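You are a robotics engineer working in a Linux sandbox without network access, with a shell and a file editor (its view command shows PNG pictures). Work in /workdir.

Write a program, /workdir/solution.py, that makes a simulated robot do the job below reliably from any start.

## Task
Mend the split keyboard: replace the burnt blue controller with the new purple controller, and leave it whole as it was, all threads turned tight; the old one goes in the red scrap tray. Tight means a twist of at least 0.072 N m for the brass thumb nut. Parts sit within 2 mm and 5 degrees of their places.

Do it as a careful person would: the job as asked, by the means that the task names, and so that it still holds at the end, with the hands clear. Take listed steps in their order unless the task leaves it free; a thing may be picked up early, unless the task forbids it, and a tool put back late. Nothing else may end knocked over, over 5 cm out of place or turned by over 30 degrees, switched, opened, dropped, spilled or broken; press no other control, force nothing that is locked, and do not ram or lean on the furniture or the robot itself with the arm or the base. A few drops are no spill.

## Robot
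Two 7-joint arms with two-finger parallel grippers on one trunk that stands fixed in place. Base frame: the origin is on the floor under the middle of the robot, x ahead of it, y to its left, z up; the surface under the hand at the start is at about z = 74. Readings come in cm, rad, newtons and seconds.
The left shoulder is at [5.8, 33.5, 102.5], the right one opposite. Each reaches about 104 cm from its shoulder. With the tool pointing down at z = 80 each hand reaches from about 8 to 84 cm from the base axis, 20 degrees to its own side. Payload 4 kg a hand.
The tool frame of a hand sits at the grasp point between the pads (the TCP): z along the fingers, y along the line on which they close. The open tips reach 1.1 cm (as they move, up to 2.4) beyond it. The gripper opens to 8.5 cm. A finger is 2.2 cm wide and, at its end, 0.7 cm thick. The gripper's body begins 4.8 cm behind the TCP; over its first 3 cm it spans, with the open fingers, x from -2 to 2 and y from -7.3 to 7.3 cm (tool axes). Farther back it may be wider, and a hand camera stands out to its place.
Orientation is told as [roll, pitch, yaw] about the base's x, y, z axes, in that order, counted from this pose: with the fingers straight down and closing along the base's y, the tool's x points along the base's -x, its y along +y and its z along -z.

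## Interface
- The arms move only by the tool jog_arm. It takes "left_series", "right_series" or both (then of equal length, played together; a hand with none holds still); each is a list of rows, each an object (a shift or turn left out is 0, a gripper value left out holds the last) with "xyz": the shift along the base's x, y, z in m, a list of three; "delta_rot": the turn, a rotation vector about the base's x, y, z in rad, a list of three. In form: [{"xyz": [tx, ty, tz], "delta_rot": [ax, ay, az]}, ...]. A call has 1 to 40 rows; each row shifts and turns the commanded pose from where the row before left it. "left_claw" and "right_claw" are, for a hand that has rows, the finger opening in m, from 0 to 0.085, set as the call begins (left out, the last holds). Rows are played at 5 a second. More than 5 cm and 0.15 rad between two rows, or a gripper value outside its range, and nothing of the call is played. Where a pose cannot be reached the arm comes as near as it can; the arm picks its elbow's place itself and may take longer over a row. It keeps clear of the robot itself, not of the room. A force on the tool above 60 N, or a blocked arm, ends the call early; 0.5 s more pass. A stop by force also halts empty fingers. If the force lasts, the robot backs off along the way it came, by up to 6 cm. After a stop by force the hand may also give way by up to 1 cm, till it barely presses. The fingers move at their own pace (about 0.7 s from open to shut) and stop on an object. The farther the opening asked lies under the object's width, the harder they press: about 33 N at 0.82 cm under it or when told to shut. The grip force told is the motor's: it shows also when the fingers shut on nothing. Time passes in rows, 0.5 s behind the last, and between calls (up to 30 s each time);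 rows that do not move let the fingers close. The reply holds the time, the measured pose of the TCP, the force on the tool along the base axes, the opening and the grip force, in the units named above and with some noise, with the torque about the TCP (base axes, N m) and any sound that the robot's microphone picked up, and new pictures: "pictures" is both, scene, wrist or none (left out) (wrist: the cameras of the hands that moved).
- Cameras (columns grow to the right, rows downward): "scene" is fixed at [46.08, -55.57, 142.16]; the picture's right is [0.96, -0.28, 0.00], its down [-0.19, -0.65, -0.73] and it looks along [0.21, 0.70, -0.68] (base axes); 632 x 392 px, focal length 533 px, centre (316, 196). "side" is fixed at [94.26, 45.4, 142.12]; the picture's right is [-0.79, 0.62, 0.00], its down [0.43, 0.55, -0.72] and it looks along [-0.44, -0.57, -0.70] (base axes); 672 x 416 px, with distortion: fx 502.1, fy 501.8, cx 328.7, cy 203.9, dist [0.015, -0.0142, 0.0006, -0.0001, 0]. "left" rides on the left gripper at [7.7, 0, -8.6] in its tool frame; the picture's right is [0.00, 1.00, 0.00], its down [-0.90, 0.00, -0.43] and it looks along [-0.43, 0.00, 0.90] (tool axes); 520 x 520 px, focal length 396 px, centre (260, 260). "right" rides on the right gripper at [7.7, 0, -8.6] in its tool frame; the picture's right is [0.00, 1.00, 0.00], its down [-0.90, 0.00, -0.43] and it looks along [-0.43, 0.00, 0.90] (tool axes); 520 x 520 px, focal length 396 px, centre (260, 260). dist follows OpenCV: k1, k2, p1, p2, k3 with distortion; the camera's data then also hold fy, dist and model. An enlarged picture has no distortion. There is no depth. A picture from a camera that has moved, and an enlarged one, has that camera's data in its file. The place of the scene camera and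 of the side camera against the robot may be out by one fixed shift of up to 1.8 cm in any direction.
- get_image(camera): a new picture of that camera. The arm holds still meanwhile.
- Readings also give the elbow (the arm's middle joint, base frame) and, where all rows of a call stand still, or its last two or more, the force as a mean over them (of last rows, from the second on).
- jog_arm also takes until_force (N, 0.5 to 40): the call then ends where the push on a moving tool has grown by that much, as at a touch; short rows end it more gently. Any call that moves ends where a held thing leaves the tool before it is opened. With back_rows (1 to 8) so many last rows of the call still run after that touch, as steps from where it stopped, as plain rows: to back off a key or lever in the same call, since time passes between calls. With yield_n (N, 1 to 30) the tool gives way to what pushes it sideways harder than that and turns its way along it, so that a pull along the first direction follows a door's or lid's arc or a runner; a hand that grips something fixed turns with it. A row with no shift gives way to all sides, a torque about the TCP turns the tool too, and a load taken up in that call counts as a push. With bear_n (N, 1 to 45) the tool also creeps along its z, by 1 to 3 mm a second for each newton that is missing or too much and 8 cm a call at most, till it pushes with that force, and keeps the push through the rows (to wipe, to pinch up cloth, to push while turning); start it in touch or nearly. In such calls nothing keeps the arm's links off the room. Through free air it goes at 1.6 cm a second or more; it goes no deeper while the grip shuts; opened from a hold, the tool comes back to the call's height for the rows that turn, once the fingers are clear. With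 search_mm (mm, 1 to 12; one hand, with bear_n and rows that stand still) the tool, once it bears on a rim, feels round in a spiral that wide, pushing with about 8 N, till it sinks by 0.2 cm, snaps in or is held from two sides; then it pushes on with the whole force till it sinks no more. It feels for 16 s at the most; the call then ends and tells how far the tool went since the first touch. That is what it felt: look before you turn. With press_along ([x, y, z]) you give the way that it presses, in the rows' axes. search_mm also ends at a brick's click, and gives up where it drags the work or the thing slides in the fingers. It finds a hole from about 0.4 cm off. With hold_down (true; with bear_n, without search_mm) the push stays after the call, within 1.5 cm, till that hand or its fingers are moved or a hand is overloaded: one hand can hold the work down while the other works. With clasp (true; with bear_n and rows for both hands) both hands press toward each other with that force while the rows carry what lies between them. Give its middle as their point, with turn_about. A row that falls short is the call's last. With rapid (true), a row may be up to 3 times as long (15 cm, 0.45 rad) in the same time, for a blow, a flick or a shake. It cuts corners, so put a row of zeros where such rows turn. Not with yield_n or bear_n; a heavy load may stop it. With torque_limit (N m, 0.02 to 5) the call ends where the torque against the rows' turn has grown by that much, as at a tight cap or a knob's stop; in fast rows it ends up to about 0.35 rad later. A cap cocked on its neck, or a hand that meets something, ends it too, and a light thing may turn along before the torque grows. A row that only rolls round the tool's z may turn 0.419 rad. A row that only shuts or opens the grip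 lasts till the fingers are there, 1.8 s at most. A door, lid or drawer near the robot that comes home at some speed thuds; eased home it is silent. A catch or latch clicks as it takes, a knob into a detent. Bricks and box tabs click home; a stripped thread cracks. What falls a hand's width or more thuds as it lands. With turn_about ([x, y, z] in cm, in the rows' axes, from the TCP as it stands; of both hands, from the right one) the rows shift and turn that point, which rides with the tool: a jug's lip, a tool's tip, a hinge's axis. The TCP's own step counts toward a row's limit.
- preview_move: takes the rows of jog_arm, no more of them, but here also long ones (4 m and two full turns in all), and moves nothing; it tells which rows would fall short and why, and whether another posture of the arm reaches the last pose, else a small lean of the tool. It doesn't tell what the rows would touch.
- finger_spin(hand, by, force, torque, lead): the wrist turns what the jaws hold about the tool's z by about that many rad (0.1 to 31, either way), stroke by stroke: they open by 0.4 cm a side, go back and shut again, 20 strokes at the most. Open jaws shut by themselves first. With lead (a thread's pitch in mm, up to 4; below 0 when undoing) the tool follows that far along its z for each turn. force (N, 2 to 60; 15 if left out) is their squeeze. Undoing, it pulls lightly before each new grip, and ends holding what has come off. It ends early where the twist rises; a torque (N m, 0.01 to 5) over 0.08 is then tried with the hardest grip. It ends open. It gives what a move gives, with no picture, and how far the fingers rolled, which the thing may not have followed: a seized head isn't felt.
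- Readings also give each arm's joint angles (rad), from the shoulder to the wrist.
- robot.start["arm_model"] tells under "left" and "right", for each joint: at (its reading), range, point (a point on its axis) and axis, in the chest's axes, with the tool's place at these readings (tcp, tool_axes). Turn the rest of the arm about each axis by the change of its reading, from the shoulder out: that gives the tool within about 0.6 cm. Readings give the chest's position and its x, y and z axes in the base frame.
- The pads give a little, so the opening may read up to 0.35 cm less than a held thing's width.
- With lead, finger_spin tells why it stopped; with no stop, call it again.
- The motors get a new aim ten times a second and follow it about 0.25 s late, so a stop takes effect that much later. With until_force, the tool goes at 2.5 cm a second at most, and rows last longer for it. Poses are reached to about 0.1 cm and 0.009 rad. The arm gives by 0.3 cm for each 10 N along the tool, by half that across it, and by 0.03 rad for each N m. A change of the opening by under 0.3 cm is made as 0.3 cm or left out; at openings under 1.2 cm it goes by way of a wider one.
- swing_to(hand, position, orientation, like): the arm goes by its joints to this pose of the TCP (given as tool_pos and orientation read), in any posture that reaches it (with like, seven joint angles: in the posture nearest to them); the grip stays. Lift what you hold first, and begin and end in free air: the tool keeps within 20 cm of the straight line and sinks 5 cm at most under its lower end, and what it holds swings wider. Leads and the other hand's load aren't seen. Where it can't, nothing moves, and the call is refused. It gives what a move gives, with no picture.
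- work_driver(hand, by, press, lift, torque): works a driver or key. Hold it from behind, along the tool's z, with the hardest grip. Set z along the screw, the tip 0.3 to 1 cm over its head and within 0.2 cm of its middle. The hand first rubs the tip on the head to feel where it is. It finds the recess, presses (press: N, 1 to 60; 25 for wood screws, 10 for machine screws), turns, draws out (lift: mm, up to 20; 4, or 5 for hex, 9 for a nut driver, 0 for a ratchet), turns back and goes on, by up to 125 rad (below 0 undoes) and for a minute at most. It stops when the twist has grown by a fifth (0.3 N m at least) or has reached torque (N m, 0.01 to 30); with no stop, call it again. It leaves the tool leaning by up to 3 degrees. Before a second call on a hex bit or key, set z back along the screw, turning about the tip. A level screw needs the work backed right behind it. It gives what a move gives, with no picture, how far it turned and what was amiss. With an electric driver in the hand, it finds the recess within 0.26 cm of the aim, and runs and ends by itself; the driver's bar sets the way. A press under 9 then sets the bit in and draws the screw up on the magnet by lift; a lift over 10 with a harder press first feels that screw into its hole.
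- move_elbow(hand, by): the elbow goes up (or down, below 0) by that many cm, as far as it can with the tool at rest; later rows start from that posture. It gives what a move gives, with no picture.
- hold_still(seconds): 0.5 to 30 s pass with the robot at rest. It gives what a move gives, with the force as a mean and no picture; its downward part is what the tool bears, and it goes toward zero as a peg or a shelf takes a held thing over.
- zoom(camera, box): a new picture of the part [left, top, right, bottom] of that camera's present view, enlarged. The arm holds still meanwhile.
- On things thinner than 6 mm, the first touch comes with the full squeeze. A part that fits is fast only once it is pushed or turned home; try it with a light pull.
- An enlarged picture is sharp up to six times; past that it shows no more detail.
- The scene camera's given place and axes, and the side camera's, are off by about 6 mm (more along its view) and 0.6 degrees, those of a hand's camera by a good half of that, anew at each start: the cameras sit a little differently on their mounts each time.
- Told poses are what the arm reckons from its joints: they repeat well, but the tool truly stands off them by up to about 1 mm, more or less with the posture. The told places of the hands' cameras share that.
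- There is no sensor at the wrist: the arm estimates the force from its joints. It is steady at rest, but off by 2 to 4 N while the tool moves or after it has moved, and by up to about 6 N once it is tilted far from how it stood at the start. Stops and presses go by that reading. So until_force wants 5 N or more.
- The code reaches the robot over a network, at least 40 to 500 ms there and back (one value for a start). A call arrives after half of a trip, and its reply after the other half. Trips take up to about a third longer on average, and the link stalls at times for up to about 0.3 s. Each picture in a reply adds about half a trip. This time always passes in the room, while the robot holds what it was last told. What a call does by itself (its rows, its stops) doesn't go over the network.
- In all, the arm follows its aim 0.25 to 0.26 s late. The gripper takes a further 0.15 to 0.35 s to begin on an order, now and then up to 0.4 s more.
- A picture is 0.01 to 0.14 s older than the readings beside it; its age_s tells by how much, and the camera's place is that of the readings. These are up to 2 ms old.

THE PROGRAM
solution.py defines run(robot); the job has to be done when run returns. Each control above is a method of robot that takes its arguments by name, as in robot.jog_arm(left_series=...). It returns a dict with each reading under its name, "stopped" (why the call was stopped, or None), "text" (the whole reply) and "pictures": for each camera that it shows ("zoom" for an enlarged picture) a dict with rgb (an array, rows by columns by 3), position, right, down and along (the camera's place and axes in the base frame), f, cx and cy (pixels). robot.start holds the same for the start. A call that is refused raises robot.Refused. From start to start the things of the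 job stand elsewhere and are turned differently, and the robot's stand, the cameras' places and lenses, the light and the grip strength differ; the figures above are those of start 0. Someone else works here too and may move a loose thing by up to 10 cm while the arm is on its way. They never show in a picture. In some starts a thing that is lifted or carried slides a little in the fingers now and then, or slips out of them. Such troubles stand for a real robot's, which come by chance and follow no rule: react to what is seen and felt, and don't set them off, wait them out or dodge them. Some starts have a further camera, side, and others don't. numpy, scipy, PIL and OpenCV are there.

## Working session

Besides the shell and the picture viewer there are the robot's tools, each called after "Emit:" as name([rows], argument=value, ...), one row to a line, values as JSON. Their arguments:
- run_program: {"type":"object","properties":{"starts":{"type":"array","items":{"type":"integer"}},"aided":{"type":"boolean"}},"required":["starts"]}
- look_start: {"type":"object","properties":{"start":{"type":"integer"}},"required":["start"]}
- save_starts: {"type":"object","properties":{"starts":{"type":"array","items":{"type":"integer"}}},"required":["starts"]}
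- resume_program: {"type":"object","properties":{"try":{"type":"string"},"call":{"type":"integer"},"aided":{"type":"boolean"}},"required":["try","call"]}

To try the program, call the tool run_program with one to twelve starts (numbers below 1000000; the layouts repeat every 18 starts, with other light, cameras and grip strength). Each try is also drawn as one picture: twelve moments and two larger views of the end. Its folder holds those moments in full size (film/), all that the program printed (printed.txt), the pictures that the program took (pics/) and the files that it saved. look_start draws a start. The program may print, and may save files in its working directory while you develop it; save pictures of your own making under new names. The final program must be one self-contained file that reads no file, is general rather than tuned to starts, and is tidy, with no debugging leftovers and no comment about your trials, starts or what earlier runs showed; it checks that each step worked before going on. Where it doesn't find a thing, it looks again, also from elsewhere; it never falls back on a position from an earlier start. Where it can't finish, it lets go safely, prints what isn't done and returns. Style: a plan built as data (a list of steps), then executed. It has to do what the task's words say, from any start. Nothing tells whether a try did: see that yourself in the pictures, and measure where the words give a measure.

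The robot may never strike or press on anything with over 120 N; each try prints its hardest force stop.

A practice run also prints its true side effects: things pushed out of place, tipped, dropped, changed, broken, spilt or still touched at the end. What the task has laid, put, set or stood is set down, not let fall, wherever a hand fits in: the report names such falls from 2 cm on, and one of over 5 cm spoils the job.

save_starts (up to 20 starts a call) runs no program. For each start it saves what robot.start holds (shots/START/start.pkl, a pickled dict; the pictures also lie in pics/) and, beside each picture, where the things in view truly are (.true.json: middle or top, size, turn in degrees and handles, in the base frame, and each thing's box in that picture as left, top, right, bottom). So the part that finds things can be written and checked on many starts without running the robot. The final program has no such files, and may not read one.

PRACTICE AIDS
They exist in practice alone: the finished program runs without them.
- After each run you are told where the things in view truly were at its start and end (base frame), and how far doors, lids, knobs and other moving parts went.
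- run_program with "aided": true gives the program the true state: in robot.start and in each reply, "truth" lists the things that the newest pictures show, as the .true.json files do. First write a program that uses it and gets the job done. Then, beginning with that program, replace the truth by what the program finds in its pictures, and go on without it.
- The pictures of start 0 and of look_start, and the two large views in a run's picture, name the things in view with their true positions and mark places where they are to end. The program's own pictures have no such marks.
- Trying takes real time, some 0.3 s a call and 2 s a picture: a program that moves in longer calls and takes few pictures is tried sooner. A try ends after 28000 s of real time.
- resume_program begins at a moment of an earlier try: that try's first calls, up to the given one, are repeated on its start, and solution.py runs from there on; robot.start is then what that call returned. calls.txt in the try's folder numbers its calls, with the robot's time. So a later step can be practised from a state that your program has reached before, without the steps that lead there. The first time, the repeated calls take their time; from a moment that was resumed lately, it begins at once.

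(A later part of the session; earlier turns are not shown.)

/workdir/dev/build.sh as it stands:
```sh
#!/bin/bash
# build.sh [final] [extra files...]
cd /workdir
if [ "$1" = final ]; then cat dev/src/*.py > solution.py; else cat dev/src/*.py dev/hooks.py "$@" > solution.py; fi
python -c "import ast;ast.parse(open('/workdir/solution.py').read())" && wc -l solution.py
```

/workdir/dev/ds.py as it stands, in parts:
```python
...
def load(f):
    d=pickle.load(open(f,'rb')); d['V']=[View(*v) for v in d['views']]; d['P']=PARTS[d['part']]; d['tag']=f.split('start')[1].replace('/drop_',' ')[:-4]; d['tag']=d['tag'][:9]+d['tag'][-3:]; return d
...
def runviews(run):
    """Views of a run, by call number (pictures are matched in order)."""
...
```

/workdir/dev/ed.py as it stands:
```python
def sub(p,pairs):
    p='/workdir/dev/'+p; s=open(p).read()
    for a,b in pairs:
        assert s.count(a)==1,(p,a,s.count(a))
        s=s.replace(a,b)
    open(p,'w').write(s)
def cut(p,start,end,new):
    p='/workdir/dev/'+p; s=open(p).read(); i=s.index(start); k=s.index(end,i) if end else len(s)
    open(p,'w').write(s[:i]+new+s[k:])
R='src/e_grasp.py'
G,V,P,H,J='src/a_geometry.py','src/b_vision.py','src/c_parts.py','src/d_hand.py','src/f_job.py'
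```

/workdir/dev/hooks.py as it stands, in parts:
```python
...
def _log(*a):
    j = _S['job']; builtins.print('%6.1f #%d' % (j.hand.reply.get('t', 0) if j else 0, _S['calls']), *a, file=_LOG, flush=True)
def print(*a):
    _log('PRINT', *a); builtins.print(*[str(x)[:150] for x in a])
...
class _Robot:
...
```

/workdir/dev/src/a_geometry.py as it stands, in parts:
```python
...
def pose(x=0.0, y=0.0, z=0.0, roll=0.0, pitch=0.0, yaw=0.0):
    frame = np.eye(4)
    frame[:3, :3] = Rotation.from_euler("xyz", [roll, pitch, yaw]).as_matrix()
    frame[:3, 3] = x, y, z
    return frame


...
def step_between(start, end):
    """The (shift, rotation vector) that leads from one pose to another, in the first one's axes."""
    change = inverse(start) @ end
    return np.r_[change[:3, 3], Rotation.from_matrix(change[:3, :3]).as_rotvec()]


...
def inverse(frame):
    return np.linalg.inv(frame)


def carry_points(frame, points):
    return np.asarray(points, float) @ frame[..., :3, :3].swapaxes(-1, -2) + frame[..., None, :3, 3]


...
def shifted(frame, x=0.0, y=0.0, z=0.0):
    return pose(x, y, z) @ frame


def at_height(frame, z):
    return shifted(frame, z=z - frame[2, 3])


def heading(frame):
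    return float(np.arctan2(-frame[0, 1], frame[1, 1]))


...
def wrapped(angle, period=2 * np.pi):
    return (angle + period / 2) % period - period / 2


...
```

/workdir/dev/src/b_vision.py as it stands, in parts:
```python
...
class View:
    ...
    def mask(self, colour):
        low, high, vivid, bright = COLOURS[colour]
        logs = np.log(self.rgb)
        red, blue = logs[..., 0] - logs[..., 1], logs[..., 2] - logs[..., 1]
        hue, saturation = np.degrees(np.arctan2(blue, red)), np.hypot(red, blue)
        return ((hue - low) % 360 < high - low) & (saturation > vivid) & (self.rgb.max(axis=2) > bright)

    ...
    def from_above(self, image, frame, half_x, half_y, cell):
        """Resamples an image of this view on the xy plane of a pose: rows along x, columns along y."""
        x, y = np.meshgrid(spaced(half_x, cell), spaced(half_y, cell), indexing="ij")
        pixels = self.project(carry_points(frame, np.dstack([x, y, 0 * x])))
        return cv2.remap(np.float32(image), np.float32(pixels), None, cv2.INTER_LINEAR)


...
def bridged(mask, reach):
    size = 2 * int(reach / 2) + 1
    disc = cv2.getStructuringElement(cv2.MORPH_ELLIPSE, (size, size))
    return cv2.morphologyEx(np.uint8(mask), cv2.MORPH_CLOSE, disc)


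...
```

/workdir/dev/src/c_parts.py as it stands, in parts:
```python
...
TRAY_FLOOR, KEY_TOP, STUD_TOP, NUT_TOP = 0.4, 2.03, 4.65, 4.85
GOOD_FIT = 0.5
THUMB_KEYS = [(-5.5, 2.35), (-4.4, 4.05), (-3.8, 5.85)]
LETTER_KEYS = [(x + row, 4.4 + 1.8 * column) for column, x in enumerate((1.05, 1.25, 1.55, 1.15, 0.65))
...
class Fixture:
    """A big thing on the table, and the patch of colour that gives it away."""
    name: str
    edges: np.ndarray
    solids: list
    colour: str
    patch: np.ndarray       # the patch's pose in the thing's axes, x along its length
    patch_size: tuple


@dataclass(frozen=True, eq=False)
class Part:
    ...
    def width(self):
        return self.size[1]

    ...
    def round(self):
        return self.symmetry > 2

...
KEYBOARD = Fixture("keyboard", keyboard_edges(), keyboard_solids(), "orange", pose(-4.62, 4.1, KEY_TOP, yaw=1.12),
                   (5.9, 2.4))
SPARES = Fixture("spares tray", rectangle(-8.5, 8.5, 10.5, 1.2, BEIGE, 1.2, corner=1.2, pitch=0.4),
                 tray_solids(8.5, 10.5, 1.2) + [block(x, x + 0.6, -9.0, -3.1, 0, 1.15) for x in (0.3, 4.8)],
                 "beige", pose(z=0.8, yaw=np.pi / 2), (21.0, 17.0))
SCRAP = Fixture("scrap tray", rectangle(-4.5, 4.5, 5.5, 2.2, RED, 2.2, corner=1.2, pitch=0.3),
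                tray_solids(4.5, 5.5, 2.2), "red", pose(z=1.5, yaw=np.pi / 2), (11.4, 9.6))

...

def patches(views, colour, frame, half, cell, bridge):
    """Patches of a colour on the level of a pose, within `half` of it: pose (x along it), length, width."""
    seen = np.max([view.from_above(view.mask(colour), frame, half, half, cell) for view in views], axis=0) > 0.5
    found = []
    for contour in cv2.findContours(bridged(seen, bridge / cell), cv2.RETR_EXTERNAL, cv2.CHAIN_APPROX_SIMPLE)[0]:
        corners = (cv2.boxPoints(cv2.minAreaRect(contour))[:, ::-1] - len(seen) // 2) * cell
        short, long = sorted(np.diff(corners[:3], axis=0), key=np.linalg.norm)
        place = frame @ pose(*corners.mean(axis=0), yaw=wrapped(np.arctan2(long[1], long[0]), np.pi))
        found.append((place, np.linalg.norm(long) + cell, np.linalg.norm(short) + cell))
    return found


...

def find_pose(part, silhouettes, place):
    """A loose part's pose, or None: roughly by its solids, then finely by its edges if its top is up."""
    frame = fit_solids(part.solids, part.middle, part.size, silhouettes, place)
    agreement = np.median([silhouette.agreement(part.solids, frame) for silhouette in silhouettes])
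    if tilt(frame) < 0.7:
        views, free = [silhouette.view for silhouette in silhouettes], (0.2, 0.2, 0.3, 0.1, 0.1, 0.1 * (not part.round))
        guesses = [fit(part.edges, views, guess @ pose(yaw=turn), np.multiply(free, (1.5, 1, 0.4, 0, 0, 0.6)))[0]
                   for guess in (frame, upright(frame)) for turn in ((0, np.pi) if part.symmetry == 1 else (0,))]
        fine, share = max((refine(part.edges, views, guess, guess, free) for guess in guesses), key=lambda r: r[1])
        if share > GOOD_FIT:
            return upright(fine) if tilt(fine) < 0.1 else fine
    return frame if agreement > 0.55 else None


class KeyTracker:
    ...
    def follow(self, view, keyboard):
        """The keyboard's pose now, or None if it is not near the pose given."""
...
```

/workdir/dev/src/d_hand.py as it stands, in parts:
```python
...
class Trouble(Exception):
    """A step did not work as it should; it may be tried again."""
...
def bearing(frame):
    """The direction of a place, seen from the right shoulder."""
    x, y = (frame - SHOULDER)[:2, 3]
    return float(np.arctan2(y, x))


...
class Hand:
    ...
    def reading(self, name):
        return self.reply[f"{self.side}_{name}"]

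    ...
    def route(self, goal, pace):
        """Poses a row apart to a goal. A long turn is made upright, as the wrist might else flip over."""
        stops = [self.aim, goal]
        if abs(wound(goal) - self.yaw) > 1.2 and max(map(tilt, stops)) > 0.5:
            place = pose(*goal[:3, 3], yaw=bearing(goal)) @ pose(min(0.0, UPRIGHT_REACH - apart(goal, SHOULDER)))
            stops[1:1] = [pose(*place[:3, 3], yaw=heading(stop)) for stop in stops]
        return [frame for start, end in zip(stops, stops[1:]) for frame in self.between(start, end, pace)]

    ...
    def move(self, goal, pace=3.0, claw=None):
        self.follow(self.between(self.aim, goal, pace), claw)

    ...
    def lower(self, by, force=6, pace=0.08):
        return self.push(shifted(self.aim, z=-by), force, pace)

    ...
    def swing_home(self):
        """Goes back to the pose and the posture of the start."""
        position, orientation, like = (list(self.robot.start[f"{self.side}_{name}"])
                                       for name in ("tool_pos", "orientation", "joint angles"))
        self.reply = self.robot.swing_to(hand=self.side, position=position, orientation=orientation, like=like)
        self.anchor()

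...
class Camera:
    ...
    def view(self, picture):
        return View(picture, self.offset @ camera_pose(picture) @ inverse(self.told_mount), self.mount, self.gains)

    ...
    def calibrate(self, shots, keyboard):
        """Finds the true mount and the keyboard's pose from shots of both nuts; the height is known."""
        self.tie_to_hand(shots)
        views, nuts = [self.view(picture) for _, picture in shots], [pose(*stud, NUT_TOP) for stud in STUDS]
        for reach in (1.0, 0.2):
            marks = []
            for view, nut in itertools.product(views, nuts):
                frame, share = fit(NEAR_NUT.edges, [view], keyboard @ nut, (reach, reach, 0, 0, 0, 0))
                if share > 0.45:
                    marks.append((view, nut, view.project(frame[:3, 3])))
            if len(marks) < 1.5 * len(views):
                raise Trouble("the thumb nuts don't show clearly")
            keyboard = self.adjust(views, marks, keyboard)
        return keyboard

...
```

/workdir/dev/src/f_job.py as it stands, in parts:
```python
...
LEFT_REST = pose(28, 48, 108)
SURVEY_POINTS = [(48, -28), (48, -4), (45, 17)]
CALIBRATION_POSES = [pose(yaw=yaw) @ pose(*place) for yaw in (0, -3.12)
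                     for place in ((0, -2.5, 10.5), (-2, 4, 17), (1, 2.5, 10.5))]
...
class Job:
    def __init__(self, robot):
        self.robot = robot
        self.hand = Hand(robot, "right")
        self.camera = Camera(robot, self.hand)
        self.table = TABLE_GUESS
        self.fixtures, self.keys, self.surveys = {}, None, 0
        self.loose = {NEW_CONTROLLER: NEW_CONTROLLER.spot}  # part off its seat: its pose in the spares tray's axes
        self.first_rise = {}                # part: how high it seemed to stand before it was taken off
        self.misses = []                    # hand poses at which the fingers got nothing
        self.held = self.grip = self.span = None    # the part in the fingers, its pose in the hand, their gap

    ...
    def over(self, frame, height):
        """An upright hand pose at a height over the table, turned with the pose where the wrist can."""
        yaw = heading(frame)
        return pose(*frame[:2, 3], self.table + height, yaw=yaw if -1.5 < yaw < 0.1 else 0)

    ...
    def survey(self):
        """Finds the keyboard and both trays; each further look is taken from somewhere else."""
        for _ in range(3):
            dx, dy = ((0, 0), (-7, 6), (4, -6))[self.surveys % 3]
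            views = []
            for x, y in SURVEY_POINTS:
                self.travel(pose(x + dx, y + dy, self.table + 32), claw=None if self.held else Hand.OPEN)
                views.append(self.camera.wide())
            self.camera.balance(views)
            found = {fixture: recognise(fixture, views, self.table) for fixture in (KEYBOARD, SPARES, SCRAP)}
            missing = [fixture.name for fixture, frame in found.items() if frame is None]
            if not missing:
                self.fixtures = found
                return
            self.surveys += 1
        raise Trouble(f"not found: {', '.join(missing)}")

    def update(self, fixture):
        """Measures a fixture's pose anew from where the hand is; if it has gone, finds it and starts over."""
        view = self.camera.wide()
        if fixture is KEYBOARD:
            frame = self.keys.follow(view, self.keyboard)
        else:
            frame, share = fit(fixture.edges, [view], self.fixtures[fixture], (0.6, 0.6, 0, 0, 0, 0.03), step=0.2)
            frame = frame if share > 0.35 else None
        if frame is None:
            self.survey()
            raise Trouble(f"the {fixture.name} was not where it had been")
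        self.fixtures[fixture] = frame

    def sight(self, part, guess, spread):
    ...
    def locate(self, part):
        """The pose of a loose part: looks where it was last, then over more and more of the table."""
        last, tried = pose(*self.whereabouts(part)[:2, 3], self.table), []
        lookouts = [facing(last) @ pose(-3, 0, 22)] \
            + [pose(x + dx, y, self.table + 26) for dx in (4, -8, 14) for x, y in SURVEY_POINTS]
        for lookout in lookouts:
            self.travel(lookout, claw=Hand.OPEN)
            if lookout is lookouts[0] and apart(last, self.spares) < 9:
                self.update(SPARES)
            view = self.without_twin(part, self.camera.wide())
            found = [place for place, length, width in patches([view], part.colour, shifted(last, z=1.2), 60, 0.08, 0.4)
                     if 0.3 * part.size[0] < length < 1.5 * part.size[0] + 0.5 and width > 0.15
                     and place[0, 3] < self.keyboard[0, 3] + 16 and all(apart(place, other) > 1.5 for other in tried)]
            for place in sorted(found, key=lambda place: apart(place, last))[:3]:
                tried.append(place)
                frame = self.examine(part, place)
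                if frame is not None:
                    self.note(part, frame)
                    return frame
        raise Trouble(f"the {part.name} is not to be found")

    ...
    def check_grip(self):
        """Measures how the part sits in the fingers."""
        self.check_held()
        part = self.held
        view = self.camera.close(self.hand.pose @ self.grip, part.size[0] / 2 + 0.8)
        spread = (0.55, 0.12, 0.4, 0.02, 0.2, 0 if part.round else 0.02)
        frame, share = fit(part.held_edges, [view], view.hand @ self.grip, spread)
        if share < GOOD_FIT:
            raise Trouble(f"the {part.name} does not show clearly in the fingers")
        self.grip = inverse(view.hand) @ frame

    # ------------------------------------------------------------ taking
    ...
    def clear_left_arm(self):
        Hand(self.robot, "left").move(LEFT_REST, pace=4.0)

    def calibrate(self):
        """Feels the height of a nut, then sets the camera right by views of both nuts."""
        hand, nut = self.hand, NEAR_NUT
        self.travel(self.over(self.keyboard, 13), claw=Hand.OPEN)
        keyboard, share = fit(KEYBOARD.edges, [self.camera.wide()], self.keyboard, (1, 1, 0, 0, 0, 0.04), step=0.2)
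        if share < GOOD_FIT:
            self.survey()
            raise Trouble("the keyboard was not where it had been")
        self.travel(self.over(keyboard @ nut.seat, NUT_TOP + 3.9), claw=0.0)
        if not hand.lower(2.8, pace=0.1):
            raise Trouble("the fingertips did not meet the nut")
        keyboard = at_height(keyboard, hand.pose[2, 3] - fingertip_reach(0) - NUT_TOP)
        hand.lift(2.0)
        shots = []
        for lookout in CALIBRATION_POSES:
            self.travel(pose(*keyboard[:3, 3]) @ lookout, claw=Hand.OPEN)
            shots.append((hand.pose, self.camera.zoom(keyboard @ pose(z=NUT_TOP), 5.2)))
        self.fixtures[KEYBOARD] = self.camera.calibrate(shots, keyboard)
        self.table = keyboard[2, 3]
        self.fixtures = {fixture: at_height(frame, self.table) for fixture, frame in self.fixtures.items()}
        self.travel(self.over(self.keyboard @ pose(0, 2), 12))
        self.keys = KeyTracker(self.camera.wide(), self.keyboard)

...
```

```bash
cd /workdir && python - <<'E'
exec(open('dev/ed.py').read())
cut(P,"def patches(","def find_pose(",'''def patches(views, colour, frame, half, bridge, neck=0.0):
    """Patches of a colour on the level of a pose, within `half` of it: pose (x along it), length, width.

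    Gaps narrower than `bridge` are closed, and whatever hangs on by less than `neck` is cut off.
    """
    cell, found = bridge / 4.5, []
    seen = np.max([view.from_above(view.mask(colour), frame, half, half, cell) for view in views], axis=0) > 0.5
    seen = 1 - bridged(1 - bridged(seen, bridge / cell), neck / cell)
    for contour in cv2.findContours(seen, cv2.RETR_EXTERNAL, cv2.CHAIN_APPROX_SIMPLE)[0]:
        corners = (cv2.boxPoints(cv2.minAreaRect(contour))[:, ::-1] - len(seen) // 2) * cell
        short, long = sorted(np.diff(corners[:3], axis=0), key=np.linalg.norm)
        place = frame @ pose(*corners.mean(axis=0), yaw=wrapped(np.arctan2(long[1], long[0]), np.pi))
        found.append((place, np.linalg.norm(long) + cell, np.linalg.norm(short) + cell))
    return found


def recognise(fixture, views, table):
    """A fixture's pose in pictures of the whole table, or None. A drawing of it on a stand seems to lie far off."""
    level, found = pose(40, 0, table + fixture.patch[2, 3]), []
    for place, *size in patches(views, fixture.colour, level, 55, bridge=0.65, neck=fixture.patch_size[1] / 10):
        if np.allclose(size, fixture.patch_size, rtol=0.2, atol=0.8) and place[0, 3] < FARTHEST:
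            guesses = [place @ pose(yaw=turn) @ inverse(fixture.patch) for turn in (0, np.pi)]
            found += [fit(fixture.edges, views, guess, (0.9, 0.9, 0.3, 0, 0, 0.15), step=0.3) for guess in guesses
                      if fixture is KEYBOARD or abs(heading(guess)) <= np.pi / 2]
    frame, share = max(found, key=lambda result: result[1] - 0.01 * result[0][0, 3], default=(None, 0))
    return at_height(frame, table) if share > GOOD_FIT else None


''')
sub(P,[("GOOD_FIT = 0.5\n","GOOD_FIT, FARTHEST = 0.5, 82.0\n")])
sub(J,[("shifted(last, z=1.2), 60, 0.08, 0.4)","shifted(last, z=1.2), 60, bridge=0.36)"),
("""            dx, dy = ((0, 0), (-7, 6), (4, -6))[self.surveys % 3]
            views = []
""","""            (dx, dy), views = next(self.viewpoints), []
"""),
("""            self.surveys += 1
""",""),
("self.fixtures, self.keys, self.surveys = {}, None, 0","self.fixtures, self.keys = {}, None\n        self.viewpoints = itertools.cycle(SURVEY_SHIFTS)"),
("SURVEY_POINTS = [(48, -28), (48, -4), (45, 17)]\n","SURVEY_POINTS, SURVEY_SHIFTS = [(48, -28), (48, -4), (45, 17)], [(0, 0), (3, 6), (-5, -6)]\n"),
("(0.6, 0.6, 0, 0, 0, 0.03), step=0.2)","(1.2, 1.2, 0, 0, 0, 0.03), step=0.2)"),
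("""        if frame is None:
            self.survey()
            raise Trouble(f"the {fixture.name} was not where it had been")
        self.fixtures[fixture] = frame
""","""        self.expect(frame is not None, fixture)
        self.fixtures[fixture] = frame
"""),
('''    def update(self, fixture):
        """Measures a fixture's pose anew from where the hand is; if it has gone, finds it and starts over."""
''','''    def expect(self, is_there, fixture):
        """If a fixture has gone, finds it again; the step then has to start over."""
        if not is_there:
            self.survey()
            raise Trouble(f"the {fixture.name} was not where it had been")

    def update(self, fixture):
        """Measures a fixture's pose anew from where the hand is."""
'''),
("""        if share < GOOD_FIT:
            self.survey()
            raise Trouble("the keyboard was not where it had been")
""","""        self.expect(share > GOOD_FIT, KEYBOARD)
"""),
("""        if not hand.lower(2.8, pace=0.1):
            raise Trouble("the fingertips did not meet the nut")
""","""        self.expect(hand.lower(2.8, pace=0.1), KEYBOARD)
"""),
])
sub(H,[("for reach in (1.0, 0.2):","for reach in (1.8, 0.2):"),("keyboard @ nut, (reach, reach, 0, 0, 0, 0))","keyboard @ nut, (reach, reach, 0, 0, 0, 0), step=0.1)")])
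E
cat > dev/t4.py <<'E'
exec(open('/workdir/dev/ds.py').read())
from multiprocessing import Pool
runs=[r.split('/')[-2] for r in sorted(glob.glob('/workdir/runs/0[2-9]*/views.pkl'))]
def load3(run,calls=(3,5,7)):
    c='/tmp/survey_%s_%d.pkl'%(run,calls[0])
    if os.path.exists(c): return pickle.load(open(c,'rb'))
    try:
        rv=runviews(run); V=[rv[c]() for c in calls]
    except Exception as e: return None
    grey=np.median(np.vstack([v.rgb[:300].reshape(-1,3) for v in V]),axis=0)
    for v in V: v.rgb*=grey.mean()/grey
    pickle.dump(V,open(c,'wb')); return V
_f=fit; SH=[]
def fit(*a,**k):
    r=_f(*a,**k); SH.append(r[1]); return r
def one(a):
    run,calls=a; V=load3(run,calls)
    if V is None or abs(V[0].hand[2,3]-106)>1: return None
    out=run[1:3]+'_'+run[9:]; s=pickle.load(open(sorted(glob.glob('/workdir/runs/%s/state*.pkl'%run))[-1],'rb'))
    for fx in (KEYBOARD,SPARES,SCRAP):
        SH.clear(); T=recognise(fx,V,74.0)
        out+=' | %s %s'%('NONE' if T is None else step_between(s['fixtures'][fx.name],T)[[0,1,5]].round(2),np.sort(SH)[::-1][:2])
    return out
if sys.argv[0].endswith('t4.py'):
    with Pool(2) as p: print('\n'.join(x for x in p.map(one,[(r,(3,5,7)) for r in runs]+[('030_start55',(9,11,13))]) if x))
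E
python dev/t4.py
```

```text
21_0 | [-0.17 -0.07 -0.  ] [0.7  0.43] | [ 0.04 -0.33  0.01] [0.76] | [-0.2  -0.24  0.01] [0.72]
21_15 | [ 0.2  -0.04  0.  ] [0.96 0.57] | [ 0.23 -0.07 -0.  ] [0.96] | [ 0.34 -0.06 -0.  ] [0.96]
21_3 | [0.21 0.24 0.01] [0.97 0.51] | [0.18 0.15 0.02] [0.96] | [0.28 0.1  0.01] [0.8]
21_5 | [ 0.45 -0.39 -0.01] [0.82 0.46] | [ 0.75 -0.44  0.01] [0.87] | [ 0.79 -0.27  0.01] [0.84]
22_1 | [ 0.05 -0.15 -0.  ] [0.79 0.52] | [-0.02 -0.36 -0.  ] [0.94] | [ 0.41 -0.24 -0.  ] [0.87]
22_10 | [0.33 0.14 0.01] [0.99 0.53] | [ 0.31 -0.01  0.01] [0.89] | [ 0.25 -0.    0.01] [0.79]
22_11 | [0.05 0.06 0.01] [0.99 0.43] | [-0.28 -0.65  0.01] [0.91] | [ 0.15  0.03 -0.  ] [0.86]
22_12 | [0.35 0.21 0.01] [0.98 0.55] | [0.08 0.08 0.  ] [0.89] | [0.28 0.01 0.  ] [0.78]
22_13 | [-0.29  0.3  -0.  ] [0.99 0.47] | [-0.24  0.04 -0.  ] [0.89] | [-0.   0.2 -0. ] [0.88]
22_14 | [-0.1   0.12  0.02] [0.94 0.5 ] | [-0.01 -0.08  0.01] [0.79] | [-0.05 -0.01  0.01] [0.77]
22_16 | [-0.35  0.09 -0.  ] [0.99 0.51] | [-0.44 -0.1   0.  ] [0.87] | [-0.14  0.26  0.  ] [0.85]
22_17 | [-0.35  0.49  0.01] [1.   0.47] | [-0.53  0.16  0.  ] [0.98] | [-0.51  0.06 -0.01] [0.69]
22_2 | [-0.   -0.04  0.  ] [0.98 0.51] | [-0.1  -0.21 -0.  ] [0.9] | [-0.13 -0.14 -0.  ] [0.87]
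22_6 | [ 0.1   0.63 -0.  ] [0.97 0.47] | [0.17 0.5  0.  ] [0.95] | [-0.03 -0.28 -0.  ] [0.89]
22_8 | [-0.1   0.38 -0.01] [0.7 0.4] | [-0.12  0.15 -0.01] [0.87] | [ 0.08  0.29 -0.01] [0.81]
22_9 | [-0.09  0.37  0.  ] [0.99 0.48] | [ 0.06  0.15 -0.  ] [0.84] | [0.21 0.26 0.  ] [0.86]
23_18 | [-0.18 -0.34 -0.  ] [0.93 0.49] | [-0.1   0.04 -0.  ] [0.89] | [-0.06 -0.07  0.  ] [0.92]
23_19 | [-0.11  0.27  0.01] [0.76 0.49] | [ 0.17 -0.12 -0.  ] [0.92] | [0.15 0.02 0.  ] [0.88]
23_20 | [ 0.2  -0.48 -0.01] [1.   0.41] | [ 0.1  -0.01  0.  ] [0.91] | [ 0. -0.  0.] [0.84]
23_21 | [-0.25 -0.6   0.  ] [0.97 0.49] | [ 0.16  0.01 -0.  ] [0.96] | [ 0.27 -0.05 -0.  ] [0.91]
23_23 | [-0.47  0.5   0.01] [0.9  0.56] | [ 0.17 -0.02 -0.  ] [0.92] | [ 0.04  0.05 -0.  ] [0.82]
23_24 | [-0.39 -0.26 -0.  ] [0.97 0.51] | [0.08 0.05 0.  ] [0.87] | [ 0.07 -0.04  0.  ] [0.75]
23_25 | [-0.33 -0.12  0.01] [0.99 0.55] | [ 0.01  0.   -0.  ] [0.84] | [0.2  0.16 0.  ] [0.82]
23_26 | [-0.15  0.3   0.  ] [0.96 0.51] | [ 0.12 -0.07 -0.  ] [0.96] | [ 0.12 -0.06  0.  ] [0.98]
23_28 | [ 0.06  0.11 -0.  ] [1.  0.5] | [ 0.16  0.02 -0.  ] [0.85] | [ 0.2  -0.01  0.  ] [0.88]
23_29 | [ 0.58  0.47 -0.01] [0.99 0.51] | [-0.12 -0.04  0.  ] [0.91] | [ 0.07  0.02 -0.  ] [0.86]
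23_30 | [-0.06  0.09 -0.  ] [0.97 0.54] | [ 0.04 -0.04  0.  ] [0.96] | [ 0.05 -0.05 -0.  ] [1.]
23_31 | [ 0.23 -0.02  0.01] [0.98 0.47] | [ 0.08 -0.03  0.  ] [0.96] | [ 0.05  0.   -0.  ] [0.93]
24_32 | [-0.06 -0.08  0.  ] [0.95 0.56] | [-0.09 -0.35 -0.  ] [0.78] | [ 0.32 -0.19  0.  ] [0.74]
24_33 | [-0.34  0.05  0.  ] [0.95 0.56] | [-0.18 -0.28  0.01] [0.9] | [-0.2   0.02  0.01] [0.8]
24_34 | [-0.27  0.25 -0.  ] [0.99 0.51] | [-0.37  0.    0.  ] [0.89] | [-0.1   0.27  0.  ] [0.85]
24_35 | [-0.24 -0.2  -0.01] [0.99 0.52] | [ 0.13 -0.35  0.01] [0.95] | [ 0.07 -0.21  0.  ] [0.63]
24_36 | [-0.46  0.32 -0.  ] [0.89 0.56] | [-0.24  0.11  0.01] [0.83] | [-0.16  0.38 -0.  ] [0.86]
24_37 | [0.04 0.03 0.01] [0.76 0.45] | [-0.02 -0.2   0.  ] [0.88] | [ 0.17 -0.24 -0.01] [0.88]
24_38 | [ 0.23 -0.25  0.01] [0.99 0.51] | [ 0.17 -0.39  0.  ] [0.91] | [ 0.27 -0.39  0.01] [0.82]
24_39 | [-0.22 -0.1  -0.01] [0.98 0.52] | [-0.01 -0.33 -0.01] [0.96] | [ 0.12 -0.2  -0.  ] [0.88]
24_40 | [-0.76  0.33 -0.01] [0.95 0.42] | [-0.75  0.2  -0.  ] [0.87] | [-0.25  0.19 -0.  ] [0.87]
24_41 | [-0.05  0.47  0.01] [0.92 0.56] | [-0.14  0.19  0.  ] [0.92] | [-0.17  0.26  0.  ] [0.86]
24_42 | [-0.14  0.24 -0.01] [0.98 0.48] | [ 0.02  0.05 -0.  ] [0.95] | [-0.03  0.17  0.  ] [0.74]
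24_43 | [0.24 0.54 0.02] [0.99 0.54] | [-0.17  0.26 -0.  ] [0.93] | [ 0.11  0.43 -0.  ] [0.82]
28_0 | [-0.22 -0.06 -0.01] [0.74 0.44] | [-0.04 -0.08  0.  ] [0.75] | [ 0.25 -0.34  0.01] [0.76]
28_1 | [-0.09 -0.16 -0.01] [0.79 0.53] | [ 0.06 -0.38  0.01] [0.93] | [ 0.36 -0.24 -0.  ] [0.87]
29_2 | [-0.13 -0.03 -0.  ] [0.99 0.52] | [ 0.01 -0.16  0.  ] [0.91] | [-0.14 -0.16  0.  ] [0.86]
29_3 | [ 0.17  0.25 -0.  ] [0.98 0.53] | [ 0.29 -0.15 -0.01] [0.97] | [0.29 0.11 0.  ] [0.78]
29_4 | [0.63 0.27 0.  ] [0.96 0.49] | [ 0.6  -0.03  0.01] [0.87] | [0.32 0.34 0.  ] [0.75]
29_5 | [ 0.43 -0.35 -0.01] [0.77 0.45] | [ 0.65 -0.38 -0.  ] [0.93] | [ 0.79 -0.29  0.01] [0.88]
29_6 | [0.25 0.83 0.01] [0.97 0.5 ] | [0.21 0.47 0.  ] [0.94] | [-0.07  0.66  0.  ] [0.89]
29_7 | [-0.2   0.26  0.  ] [0.99 0.56] | [-0.05  0.14  0.  ] [0.82] | [0.12 0.09 0.  ] [0.53]
30_44 | [-0.11  0.22 -0.  ] [0.97 0.5 ] | [-0.01  0.1   0.01] [0.99] | [0.03 0.12 0.01] [0.96]
30_45 | [-0.26  0.83  0.01] [0.99 0.5 ] | [-0.2   0.76 -0.01] [0.82] | [-0.08  0.73 -0.01] [0.86]
30_46 | [-0.46  0.28 -0.04] [1.   0.55] | [0.32 0.03 0.  ] [0.83] | [ 0.19 -0.03  0.01] [0.88]
30_47 | [0.07 0.17 0.01] [0.99 0.46] | [ 0.01 -0.07 -0.  ] [0.91] | [ 0.09 -0.12  0.  ] [0.86]
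30_48 | [-1.04  0.31 -0.02] [0.98 0.46] | [-0.64 -0.32  0.  ] [1.] | [-0.49  0.33  0.  ] [0.98]
30_49 | [ 0.59 -0.46  0.02] [0.98 0.5 ] | [ 0.5  -0.58  0.  ] [0.96] | [ 0.22 -0.6   0.  ] [0.84]
30_50 | [0.03 0.82 0.  ] [0.97 0.58] | [0.36 0.61 0.  ] [0.82] | [-0.18  0.69  0.  ] [0.73]
30_51 | [ 0.08 -0.2  -0.  ] [0.96 0.57] | [ 0.45 -0.21  0.  ] [0.95] | [ 0.24 -0.42  0.  ] [0.82]
30_52 | [-0.31 -0.05 -0.02] [0.99 0.49] | [ 0.1  -0.17  0.01] [0.85] | [-0.34 -0.11  0.  ] [0.88]
30_53 | [-0.19  0.17  0.  ] [0.99 0.49] | [-0.22 -0.04 -0.  ] [0.9] | [-0.09  0.06 -0.01] [0.84]
30_54 | [ 0.13 -0.62  0.  ] [0.92 0.55] | [ 0.22 -0.71 -0.  ] [0.89] | [-0.22 -0.75 -0.  ] [0.93]
30_55 | [-29.53   4.48   0.27] [0.79 0.51] | [ 0.36 -0.13  0.02] [0.88] | [ 0.31  0.02 -0.01] [0.8]
30_55 | [-29.64   4.43   0.28] [0.7  0.48] | [ 0.49 -0.08  0.02] [0.87] | [ 0.27 -0.04 -0.  ] [0.81]
```

```bash
cd /workdir && python - <<'E'
exec(open('dev/ed.py').read())
sub(P,[("    patch_size: tuple\n","    patch_size: tuple\n    least_share: float      # of its edges that have to be met\n"),
("(5.9, 2.4))","(5.9, 2.4), 0.55)"),("(21.0, 17.0))","(21.0, 17.0), 0.35)"),("(11.4, 9.6))","(11.4, 9.6), 0.35)"),
("return at_height(frame, table) if share > GOOD_FIT else None","return at_height(frame, table) if share > fixture.least_share else None")])
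sub(J,[("frame = frame if share > 0.35 else None","frame = frame if share > fixture.least_share else None")])
E
awk '{n=substr($2,2)+0} n>=238 && n<=275' runs/030_start48/log.txt | grep -v " fit " | cut -c1-190; echo; awk '{n=substr($2,2)+0} n>=290 && n<=400' runs/030_start52/log.txt | grep -v " fit " | cut -c1-190
```

```text
 574.0 #238    examine guard -> [ 54.29  -37.215  75.556   0.      0.    -28.048]
 574.0 #238    locate guard -> [ 54.29  -37.215  75.556   0.      0.    -28.048]
 574.0 #238    rise_over_seat guard -> None
 574.0 #239    can_reach -> True
 574.0 #239 reach_for guard hand [ 54.3 -37.2  77.2   0.    0.  -28. ] grip [ 0.   0.  -1.6  0.   0.   0. ] span 3.8 play 1.15 usual True bite 0.65 risk 0.00 detour 0.00
 591.0 #246    push -> False pos [ 54.23  -37.21   77.1     0.115   0.286 -28.018] F [-1.9, -0.9, 1.4] gap 4.91/0.0 []
 593.1 #247    close_on -> None pos [ 54.28  -37.25   77.15    0.115   0.286 -28.018] F [-2.0, -1.3, 1.0] gap 3.8/43.4 []
 594.9 #248    lift 1.200 -> None pos [ 54.26  -37.21   78.38    0.115   0.286 -28.018] F [-1.2, 0.1, 1.4] gap 3.8/43.2 []
 594.9 #249    check_grip -> [-0.042 -0.007 -1.614  0.017 -0.574 -0.143]
 600.2 #251    update keyboard -> {'keyboa': [55.437, -10.206, 0.559], 'spares': [54.826, -30.68, -27.72], 'scrap ': [50.665, 17.647, 22.456]}
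 600.2 #251 PRINT put the guard back: the guard is not in the fingers
 600.2 #251 == freeing the hand
 604.8 #254    lift 3.000 -> None pos [ 55.59  -10.25   84.06   -0.115   0.516   0.63 ] F [-0.3, -0.3, 0.6] gap 3.96/0.0 []
 604.8 #254 == put the guard back
 633.1 #268    examine guard -> [  55.357  -10.263   77.85     0.       0.    -179.44 ]
 633.1 #268    locate guard -> [  55.357  -10.263   77.85     0.       0.    -179.44 ]
 633.1 #268    rise_over_seat guard -> None
 633.1 #269    can_reach -> True
 633.1 #269 reach_for guard hand [ 55.4 -10.3  79.5   0.    0.    0.6] grip [ 0.   0.  -1.6  0.   0.  -0. ] span 3.8 play 1.15 usual True bite 0.65 risk 0.00 detour 0.00

 737.9 #293    push -> False pos [ 64.52  -15.87   77.01   -0.172  -0.115 -18.392] F [0.1, -0.5, 1.4] gap 2.67/0.1 []
 740.0 #294    close_on -> None pos [ 64.52  -15.86   77.03   -0.115  -0.115 -18.392] F [0.1, -0.5, 1.3] gap 1.55/22.2 []
 742.0 #295    lift 1.200 -> None pos [ 64.53  -15.9    78.23   -0.115  -0.115 -18.392] F [0.0, -1.0, -0.9] gap 1.55/22.5 []
 742.0 #296    check_grip -> [-0.025  0.006 -1.376  0.235  0.25   0.   ]
 742.0 #297    STOP jog_arm stopped in row 7 (right hand): the held thing left the tool; the commanded pose is now the measured one
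 744.6 #297 PRINT screw the near thumb nut tight: the move was stopped: stopped in row 7 (right hand): the held thing left the tool; the commanded pose is now the measured one
 744.6 #297 == freeing the hand
 749.6 #300    lift 3.000 -> None pos [ 61.29   -8.6    83.43    0.     -0.229 -10.428] F [0.2, 0.3, -0.2] gap 1.81/0.0 []
 749.6 #300 == screw the near thumb nut tight
 767.5 #308    examine near thumb nut -> [ 61.506 -14.823  74.48  180.      0.     59.074]
 767.5 #308    locate near thumb nut -> [ 61.506 -14.823  74.48  180.      0.     59.074]
 767.5 #308    rise_over_seat near thumb nut -> None
 767.5 #309    can_reach -> True
 767.5 #309 reach_for near thumb nut hand [ 60.3 -14.5  76.8  -0.  -55.  -15.9] grip [ -1.2   0.   -2.4 180.  -55.  180. ] span 1.6 play 1.15 usual False bite 0.46 risk 0.50 detour 2.34
 789.5 #316    push -> False pos [ 60.3   -14.5    76.82   -0.229 -54.889 -15.814] F [0.5, 1.2, 3.1] gap 2.72/0.1 []
 791.8 #317    close_on -> None pos [ 60.29  -14.5    76.83   -0.115 -54.889 -15.814] F [0.4, 1.1, 3.3] gap 1.55/25.5 []
 793.8 #318    lift 1.200 -> None pos [ 60.25  -14.49   78.     -0.115 -54.889 -15.814] F [0.6, 1.5, 0.9] gap 1.55/26.0 []
 797.6 #320    update spares tray -> {'keyboa': [60.36, -0.272, 0.649], 'spares': [59.05, -20.601, -15.802], 'scrap ': [56.68, 23.693, 22.929]}
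 797.6 #320 set_down [  63.075  -17.72    76.566    0.      64.171 -128.956]
 808.1 #322    push 6 0.100 -> True pos [  63.1    -17.78    76.51     0.172   64.515 -129.03 ] F [2.4, 1.2, 1.4] gap 1.55/25.9 []
 812.0 #324    let_go -> (array([  61.94 ,  -19.12 ,   77.38 ,   -0.917,   64.286, -130.004]), [-0.785, 1.375, -0.862, 1.972, 0.925, -0.351, 0.586])
 821.3 #326    swing_home -> None pos [ 48.61  -24.31  105.26    0.172  -0.115  -0.286] F [0.3, -1.3, -0.8] gap 2.67/0.0 []
 825.1 #328    update spares tray -> {'keyboa': [60.36, -0.272, 0.649], 'spares': [59.128, -20.617, -16.012], 'scrap ': [56.68, 23.693, 22.929]}
 840.0 #335    examine near thumb nut -> [ 63.166 -18.155  75.221 -92.184  35.023 130.151]
 840.0 #335    locate near thumb nut -> [ 63.166 -18.155  75.221 -92.184  35.023 130.151]
 840.0 #335    rise_over_seat near thumb nut -> None
 840.0 #336    can_reach -> True
 840.0 #336 reach_for near thumb nut hand [ 63.4 -17.9  77.1  -0.  -15.   41.2] grip [ -0.8  -0.   -1.8 -20.4 -75.9  21.1] span 1.6 play 1.15 usual False bite 0.55 risk 0.22 detour 1.51
 860.0 #343    push -> False pos [ 63.43  -17.96   77.12    0.401 -15.069  40.909] F [1.1, -0.4, 0.4] gap 2.72/0.0 []
 862.1 #344    close_on -> None pos [ 63.44  -17.93   77.14    0.057 -14.84   40.966] F [1.3, 0.1, 0.0] gap 1.53/25.5 []
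 864.0 #345    lift 1.200 -> None pos [ 63.46  -17.86   78.3     0.057 -14.84   40.966] F [1.7, 0.1, -1.7] gap 1.53/25.6 []
 867.6 #347    update spares tray -> {'keyboa': [60.36, -0.272, 0.649], 'spares': [59.118, -20.6, -16.029], 'scrap ': [56.68, 23.693, 22.929]}
 867.6 #347 set_down [  63.476  -17.35    76.694    0.      59.588 -128.998]
 877.9 #349    push 6 0.100 -> True pos [  63.51   -17.33    76.67     0.286   59.874 -128.686] F [1.4, 0.6, 1.3] gap 1.53/25.6 []
 882.0 #351    let_go -> (array([  62.37 ,  -18.68 ,   77.63 ,    0.401,   59.931, -128.686]), [-0.775, 1.356, -0.939, 1.965, 0.559, -0.243, 0.911])
 890.5 #353    swing_home -> None pos [ 48.62  -24.33  105.22   -0.     -0.172  -0.172] F [0.3, -1.0, -0.7] gap 2.67/0.0 []
 894.2 #355    update spares tray -> {'keyboa': [60.36, -0.272, 0.649], 'spares': [59.155, -20.582, -15.977], 'scrap ': [56.68, 23.693, 22.929]}
 909.3 #362    examine near thumb nut -> [ 63.739 -17.706  75.194  96.864  71.9   -30.99 ]
 909.3 #362    locate near thumb nut -> [ 63.739 -17.706  75.194  96.864  71.9   -30.99 ]
 909.3 #362    rise_over_seat near thumb nut -> None
 909.3 #363    can_reach -> False
 909.3 #364    can_reach -> False
 909.3 #365    can_reach -> True
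 909.3 #365 reach_for near thumb nut hand [ 63.7 -17.7  77.1   0.    0.   51.8] grip [  0.   -0.   -1.9 -96.9 -71.9  97.2] span 1.6 play 1.15 usual False bite 0.55 risk 0.05 detour 1.20
 930.6 #372    push -> False pos [ 63.72  -17.71   77.04   -0.     -0.401  51.795] F [0.3, -1.1, 2.0] gap 2.72/0.1 []
 932.9 #373    close_on -> None pos [ 63.72  -17.72   77.03   -0.115  -0.401  51.795] F [0.3, -1.1, 1.8] gap 1.53/25.7 []
 934.9 #374    lift 1.200 -> None pos [ 63.71  -17.7    78.18   -0.     -0.401  51.795] F [0.6, -1.5, -0.7] gap 1.53/25.4 []
 938.4 #376    update spares tray -> {'keyboa': [60.36, -0.272, 0.649], 'spares': [59.158, -20.639, -15.945], 'scrap ': [56.68, 23.693, 22.929]}
 938.4 #376 set_down [  63.72   -17.119   76.566    0.      64.171 -129.035]
 948.7 #378    push 6 0.100 -> True pos [  63.73   -17.15    76.53     0.286   64.114 -128.801] F [2.7, 0.6, 0.5] gap 1.53/25.1 []
 952.6 #380    let_go -> (array([  62.61 ,  -18.54 ,   77.33 ,    0.286,   64.114, -128.801]), [-0.965, 1.932, -1.496, 1.95, 2.112, 0.527, -0.195])
 960.8 #382    update spares tray -> {'keyboa': [60.36, -0.272, 0.649], 'spares': [59.129, -20.596, -15.922], 'scrap ': [56.68, 23.693, 22.929]}
 976.1 #389    examine near thumb nut -> [ 64.319 -16.357  75.596   0.      0.     26.018]
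 976.1 #389    locate near thumb nut -> [ 64.319 -16.357  75.596   0.      0.     26.018]
 976.1 #389    rise_over_seat near thumb nut -> None
 976.1 #390    can_reach -> True
 976.1 #390 reach_for near thumb nut hand [ 64.3 -16.4  77.    0.    0.  -19. ] grip [ 0.  -0.  -1.4  0.   0.  -0. ] span 1.6 play 1.15 usual True bite 0.95 risk 0.00 detour 0.00
 995.4 #397    push -> False pos [ 64.35  -16.39   77.03   -0.229  -0.115 -19.194] F [1.8, -0.8, 1.6] gap 2.67/0.0 []
 997.6 #398    close_on -> None pos [ 64.35  -16.39   77.03   -0.172  -0.115 -18.678] F [1.4, -0.7, 1.5] gap 1.6/24.4 []
 999.5 #399    lift 1.200 -> None pos [ 64.35  -16.4    78.24   -0.172  -0.115 -18.678] F [0.3, -0.9, -0.1] gap 1.6/24.1 []
 999.5 #400    check_grip -> [-0.058  0.003 -1.324 -1.523  0.656 -0.009]
```

```bash
cd /workdir && cat > dev/ik.py <<'E'
exec(open('/workdir/dev/ds.py').read())
exec(open('/workdir/dev/src/d_hand.py').read())
m=pickle.load(open(sorted(glob.glob('/workdir/shots/*/start.pkl'))[0],'rb'))['arm_model']['right']
AT=np.array(m['at']); PT=np.array(m['point'])+[0,0,102.5]; AX=np.array(m['axis'])
def fk(q):
    T=np.eye(4); el=None
    for i in range(7):
        if i==3: el=carry_points(T,[PT[3]])[0]
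        S=np.eye(4); S[:3,:3]=Rotation.from_rotvec(AX[i]*(q[i]-AT[i])).as_matrix(); S[:3,3]=PT[i]-S[:3,:3]@PT[i]; T=T@S
    return T@pose(*(np.array(m['tcp'])+[0,0,102.5])),el
def ik(H,q3=-0.92):
    best=None
    for q0 in ([-0.4,1.1,q3,1.5,0.5,1.0,0],[-0.4,1.1,q3,1.5,-1.0,0.6,0],[-0.4,1.1,q3,1.5,2.0,0.6,0]):
        r=least_squares(lambda q:np.r_[step_between(H,fk(q)[0])*[1,1,1,30,30,30],(q[2]-q3)*30],q0)
        if r.cost<1e-3 and r.x[5]>0: return r.x
    return r.x
if sys.argv[0].endswith('ik.py'):
  for pitch in (1.12,-0.87):
    for x,y in ((52,-27),(56,-18),(63,-18),(70,-30)):
        s=pose(x,y,76.5); out='%5.2f %d %d'%(pitch,x,y)
        for sw in (-0.9,-0.6,-0.3,0,0.6):
            q=ik(pose(x,y,76.5,0,pitch,bearing(s)+sw-np.pi*(pitch>0))); out+=' | %+.1f j4 %.2f j5 %+.1f j6 %+.2f ez %d'%(sw,q[3],wrapped(q[4]),q[5],fk(q)[1][2])
        print(out)
E
python dev/ik.py
```

```text
 1.12 52 -27 | -0.9 j4 2.06 j5 +2.0 j6 +2.06 ez 107 | -0.6 j4 2.31 j5 +2.3 j6 +2.17 ez 104 | -0.3 j4 2.50 j5 +2.9 j6 +2.22 ez 97 | +0.0 j4 2.57 j5 -3.0 j6 +1.79 ez 93 | +0.6 j4 2.29 j5 +0.4 j6 -0.44 ez 104
 1.12 56 -18 | -0.9 j4 1.91 j5 +2.1 j6 +1.97 ez 108 | -0.6 j4 2.16 j5 +2.4 j6 +2.00 ez 106 | -0.3 j4 2.34 j5 +2.8 j6 +1.95 ez 103 | +0.0 j4 2.41 j5 -3.1 j6 +1.59 ez 101 | +0.6 j4 2.15 j5 -2.6 j6 +0.40 ez 107
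 1.12 63 -18 | -0.9 j4 1.70 j5 +2.1 j6 +1.86 ez 108 | -0.6 j4 1.97 j5 +2.4 j6 +1.82 ez 108 | -0.3 j4 2.15 j5 +2.8 j6 +1.70 ez 106 | +0.0 j4 2.22 j5 +3.1 j6 +1.36 ez 106 | +0.6 j4 1.96 j5 +0.7 j6 -0.34 ez 108
 1.12 70 -30 | -0.9 j4 1.53 j5 +2.2 j6 +1.77 ez 108 | -0.6 j4 1.81 j5 +2.4 j6 +1.69 ez 108 | -0.3 j4 1.99 j5 +2.8 j6 +1.53 ez 108 | +0.0 j4 2.06 j5 +3.1 j6 +1.21 ez 107 | +0.6 j4 1.80 j5 +0.8 j6 -0.27 ez 108
-0.87 52 -27 | -0.9 j4 2.10 j5 +1.8 j6 +1.69 ez 116 | -0.6 j4 2.31 j5 +2.1 j6 +1.70 ez 115 | -0.3 j4 2.47 j5 +2.5 j6 +1.68 ez 113 | +0.0 j4 2.53 j5 +2.8 j6 +1.45 ez 112 | +0.6 j4 2.30 j5 +3.1 j6 +0.42 ez 115
-0.87 56 -18 | -0.9 j4 1.93 j5 +1.9 j6 +1.63 ez 116 | -0.6 j4 2.14 j5 +2.2 j6 +1.57 ez 116 | -0.3 j4 2.30 j5 +2.5 j6 +1.48 ez 115 | +0.0 j4 2.35 j5 +2.8 j6 +1.23 ez 115 | +0.6 j4 2.14 j5 -0.0 j6 -0.31 ez 116
-0.87 63 -18 | -0.9 j4 1.71 j5 +1.9 j6 +1.56 ez 115 | -0.6 j4 1.94 j5 +2.2 j6 +1.45 ez 116 | -0.3 j4 2.09 j5 +2.4 j6 +1.29 ez 116 | +0.0 j4 2.14 j5 +2.7 j6 +1.03 ez 116 | +0.6 j4 1.93 j5 +3.0 j6 +0.19 ez 116
-0.87 70 -30 | -0.9 j4 1.53 j5 +1.9 j6 +1.51 ez 114 | -0.6 j4 1.77 j5 +2.2 j6 +1.37 ez 115 | -0.3 j4 1.92 j5 +2.4 j6 +1.18 ez 116 | +0.0 j4 1.97 j5 +2.6 j6 +0.90 ez 116 | +0.6 j4 1.76 j5 +2.6 j6 +0.10 ez 115
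```

```bash
cd /workdir && cat > /tmp/x_lean.py <<'E'
def run(robot):
    robot=_Robot(robot); job=Job(robot); job.clear_left_arm(); h=job.hand
    for pitch in (1.12,-0.87):
      for x,y in ((52,-29),(58,-16),(70,-28)):
        for sw in (-0.9,-0.55,-0.25,1.0,1.3):
            if pitch<0 and sw>0: continue
            s=pose(x,y,81.5); G=pose(x,y,81.5,0,pitch,bearing(s)+sw-np.pi*(pitch>0))
            try:
                h.follow(h.route(pose(x,y,84),4.0)); J=[]
                fr=h.route(G,2.0)
                for k in range(0,len(fr),8): h.follow(fr[k:k+8]); J.append(h.reading('joint angles')+[h.reading('elbow')[2]])
                J=np.array(J); miss=step_between(G,h.pose)
                _log('LEAN %.2f (%d,%d) sw %+.2f'%(pitch,x,y,sw),J[-1].round(2),'min j6 %.2f ez %d'%(J[:,5].min(),J[:,7].min()),'miss %.2f %.2f'%(np.linalg.norm(miss[:3]),np.linalg.norm(miss[3:])))
                h.move(at_height(h.aim,90)); h.follow(h.route(pose(x,y,92),4.0))
                _log('     back',h.reading('joint angles'),h.reading('elbow')[2])
            except Trouble as e: _log('LEAN',pitch,x,y,sw,e)
            h.swing_home()
E
dev/build.sh /tmp/x_lean.py
```

```text
1616 solution.py
```

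Emit:
run_program(starts=[1], aided=true)

```text
start 1: the program ran to its end; ended at 452 s after 175 calls; force stops 0; side effects: none; picture: runs/031_start1/film.png
truly, at the start (base frame, cm): green acrylic guard middle [70.2, -10.2, 77.6], turned -90.0 degrees; new purple controller middle [67.1, -19.8, 75.0], turned -94.0 degrees; red display module middle [70.4, -10.2, 76.8], turned -90.0 degrees; brass thumb nut middle [73.4, -11.5, 78.3], turned -90.0 degrees; brass thumb nut middle [67.0, -8.9, 78.3], turned -90.0 degrees; burnt blue controller middle [71.0, -10.2, 75.9], turned -90.0 degrees; scrap top [62.6, 11.7, 74.4], turned -112.0 degrees; beige spares tray middle [70.1, -26.1, 74.6], turned -94.0 degrees; red scrap tray middle [62.6, 11.7, 75.1], turned -112.0 degrees; split keyboard half middle [69.0, -5.0, 76.3], turned -90.0 degrees
truly, at the end (base frame, cm): green acrylic guard middle [70.2, -10.2, 77.6], turned -90.0 degrees; new purple controller middle [67.1, -19.8, 75.0], turned -94.0 degrees; red display module middle [70.4, -10.2, 76.8], turned -90.0 degrees; brass thumb nut middle [73.4, -11.5, 78.3], turned -90.0 degrees; brass thumb nut middle [67.0, -8.9, 78.3], turned -90.0 degrees; burnt blue controller middle [71.0, -10.2, 75.9], turned -90.0 degrees; scrap top [62.6, 11.7, 74.4], turned -112.0 degrees; beige spares tray middle [70.1, -26.1, 74.6], turned -94.0 degrees; split keyboard half middle [69.0, -5.0, 76.3], turned -90.0 degrees
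```

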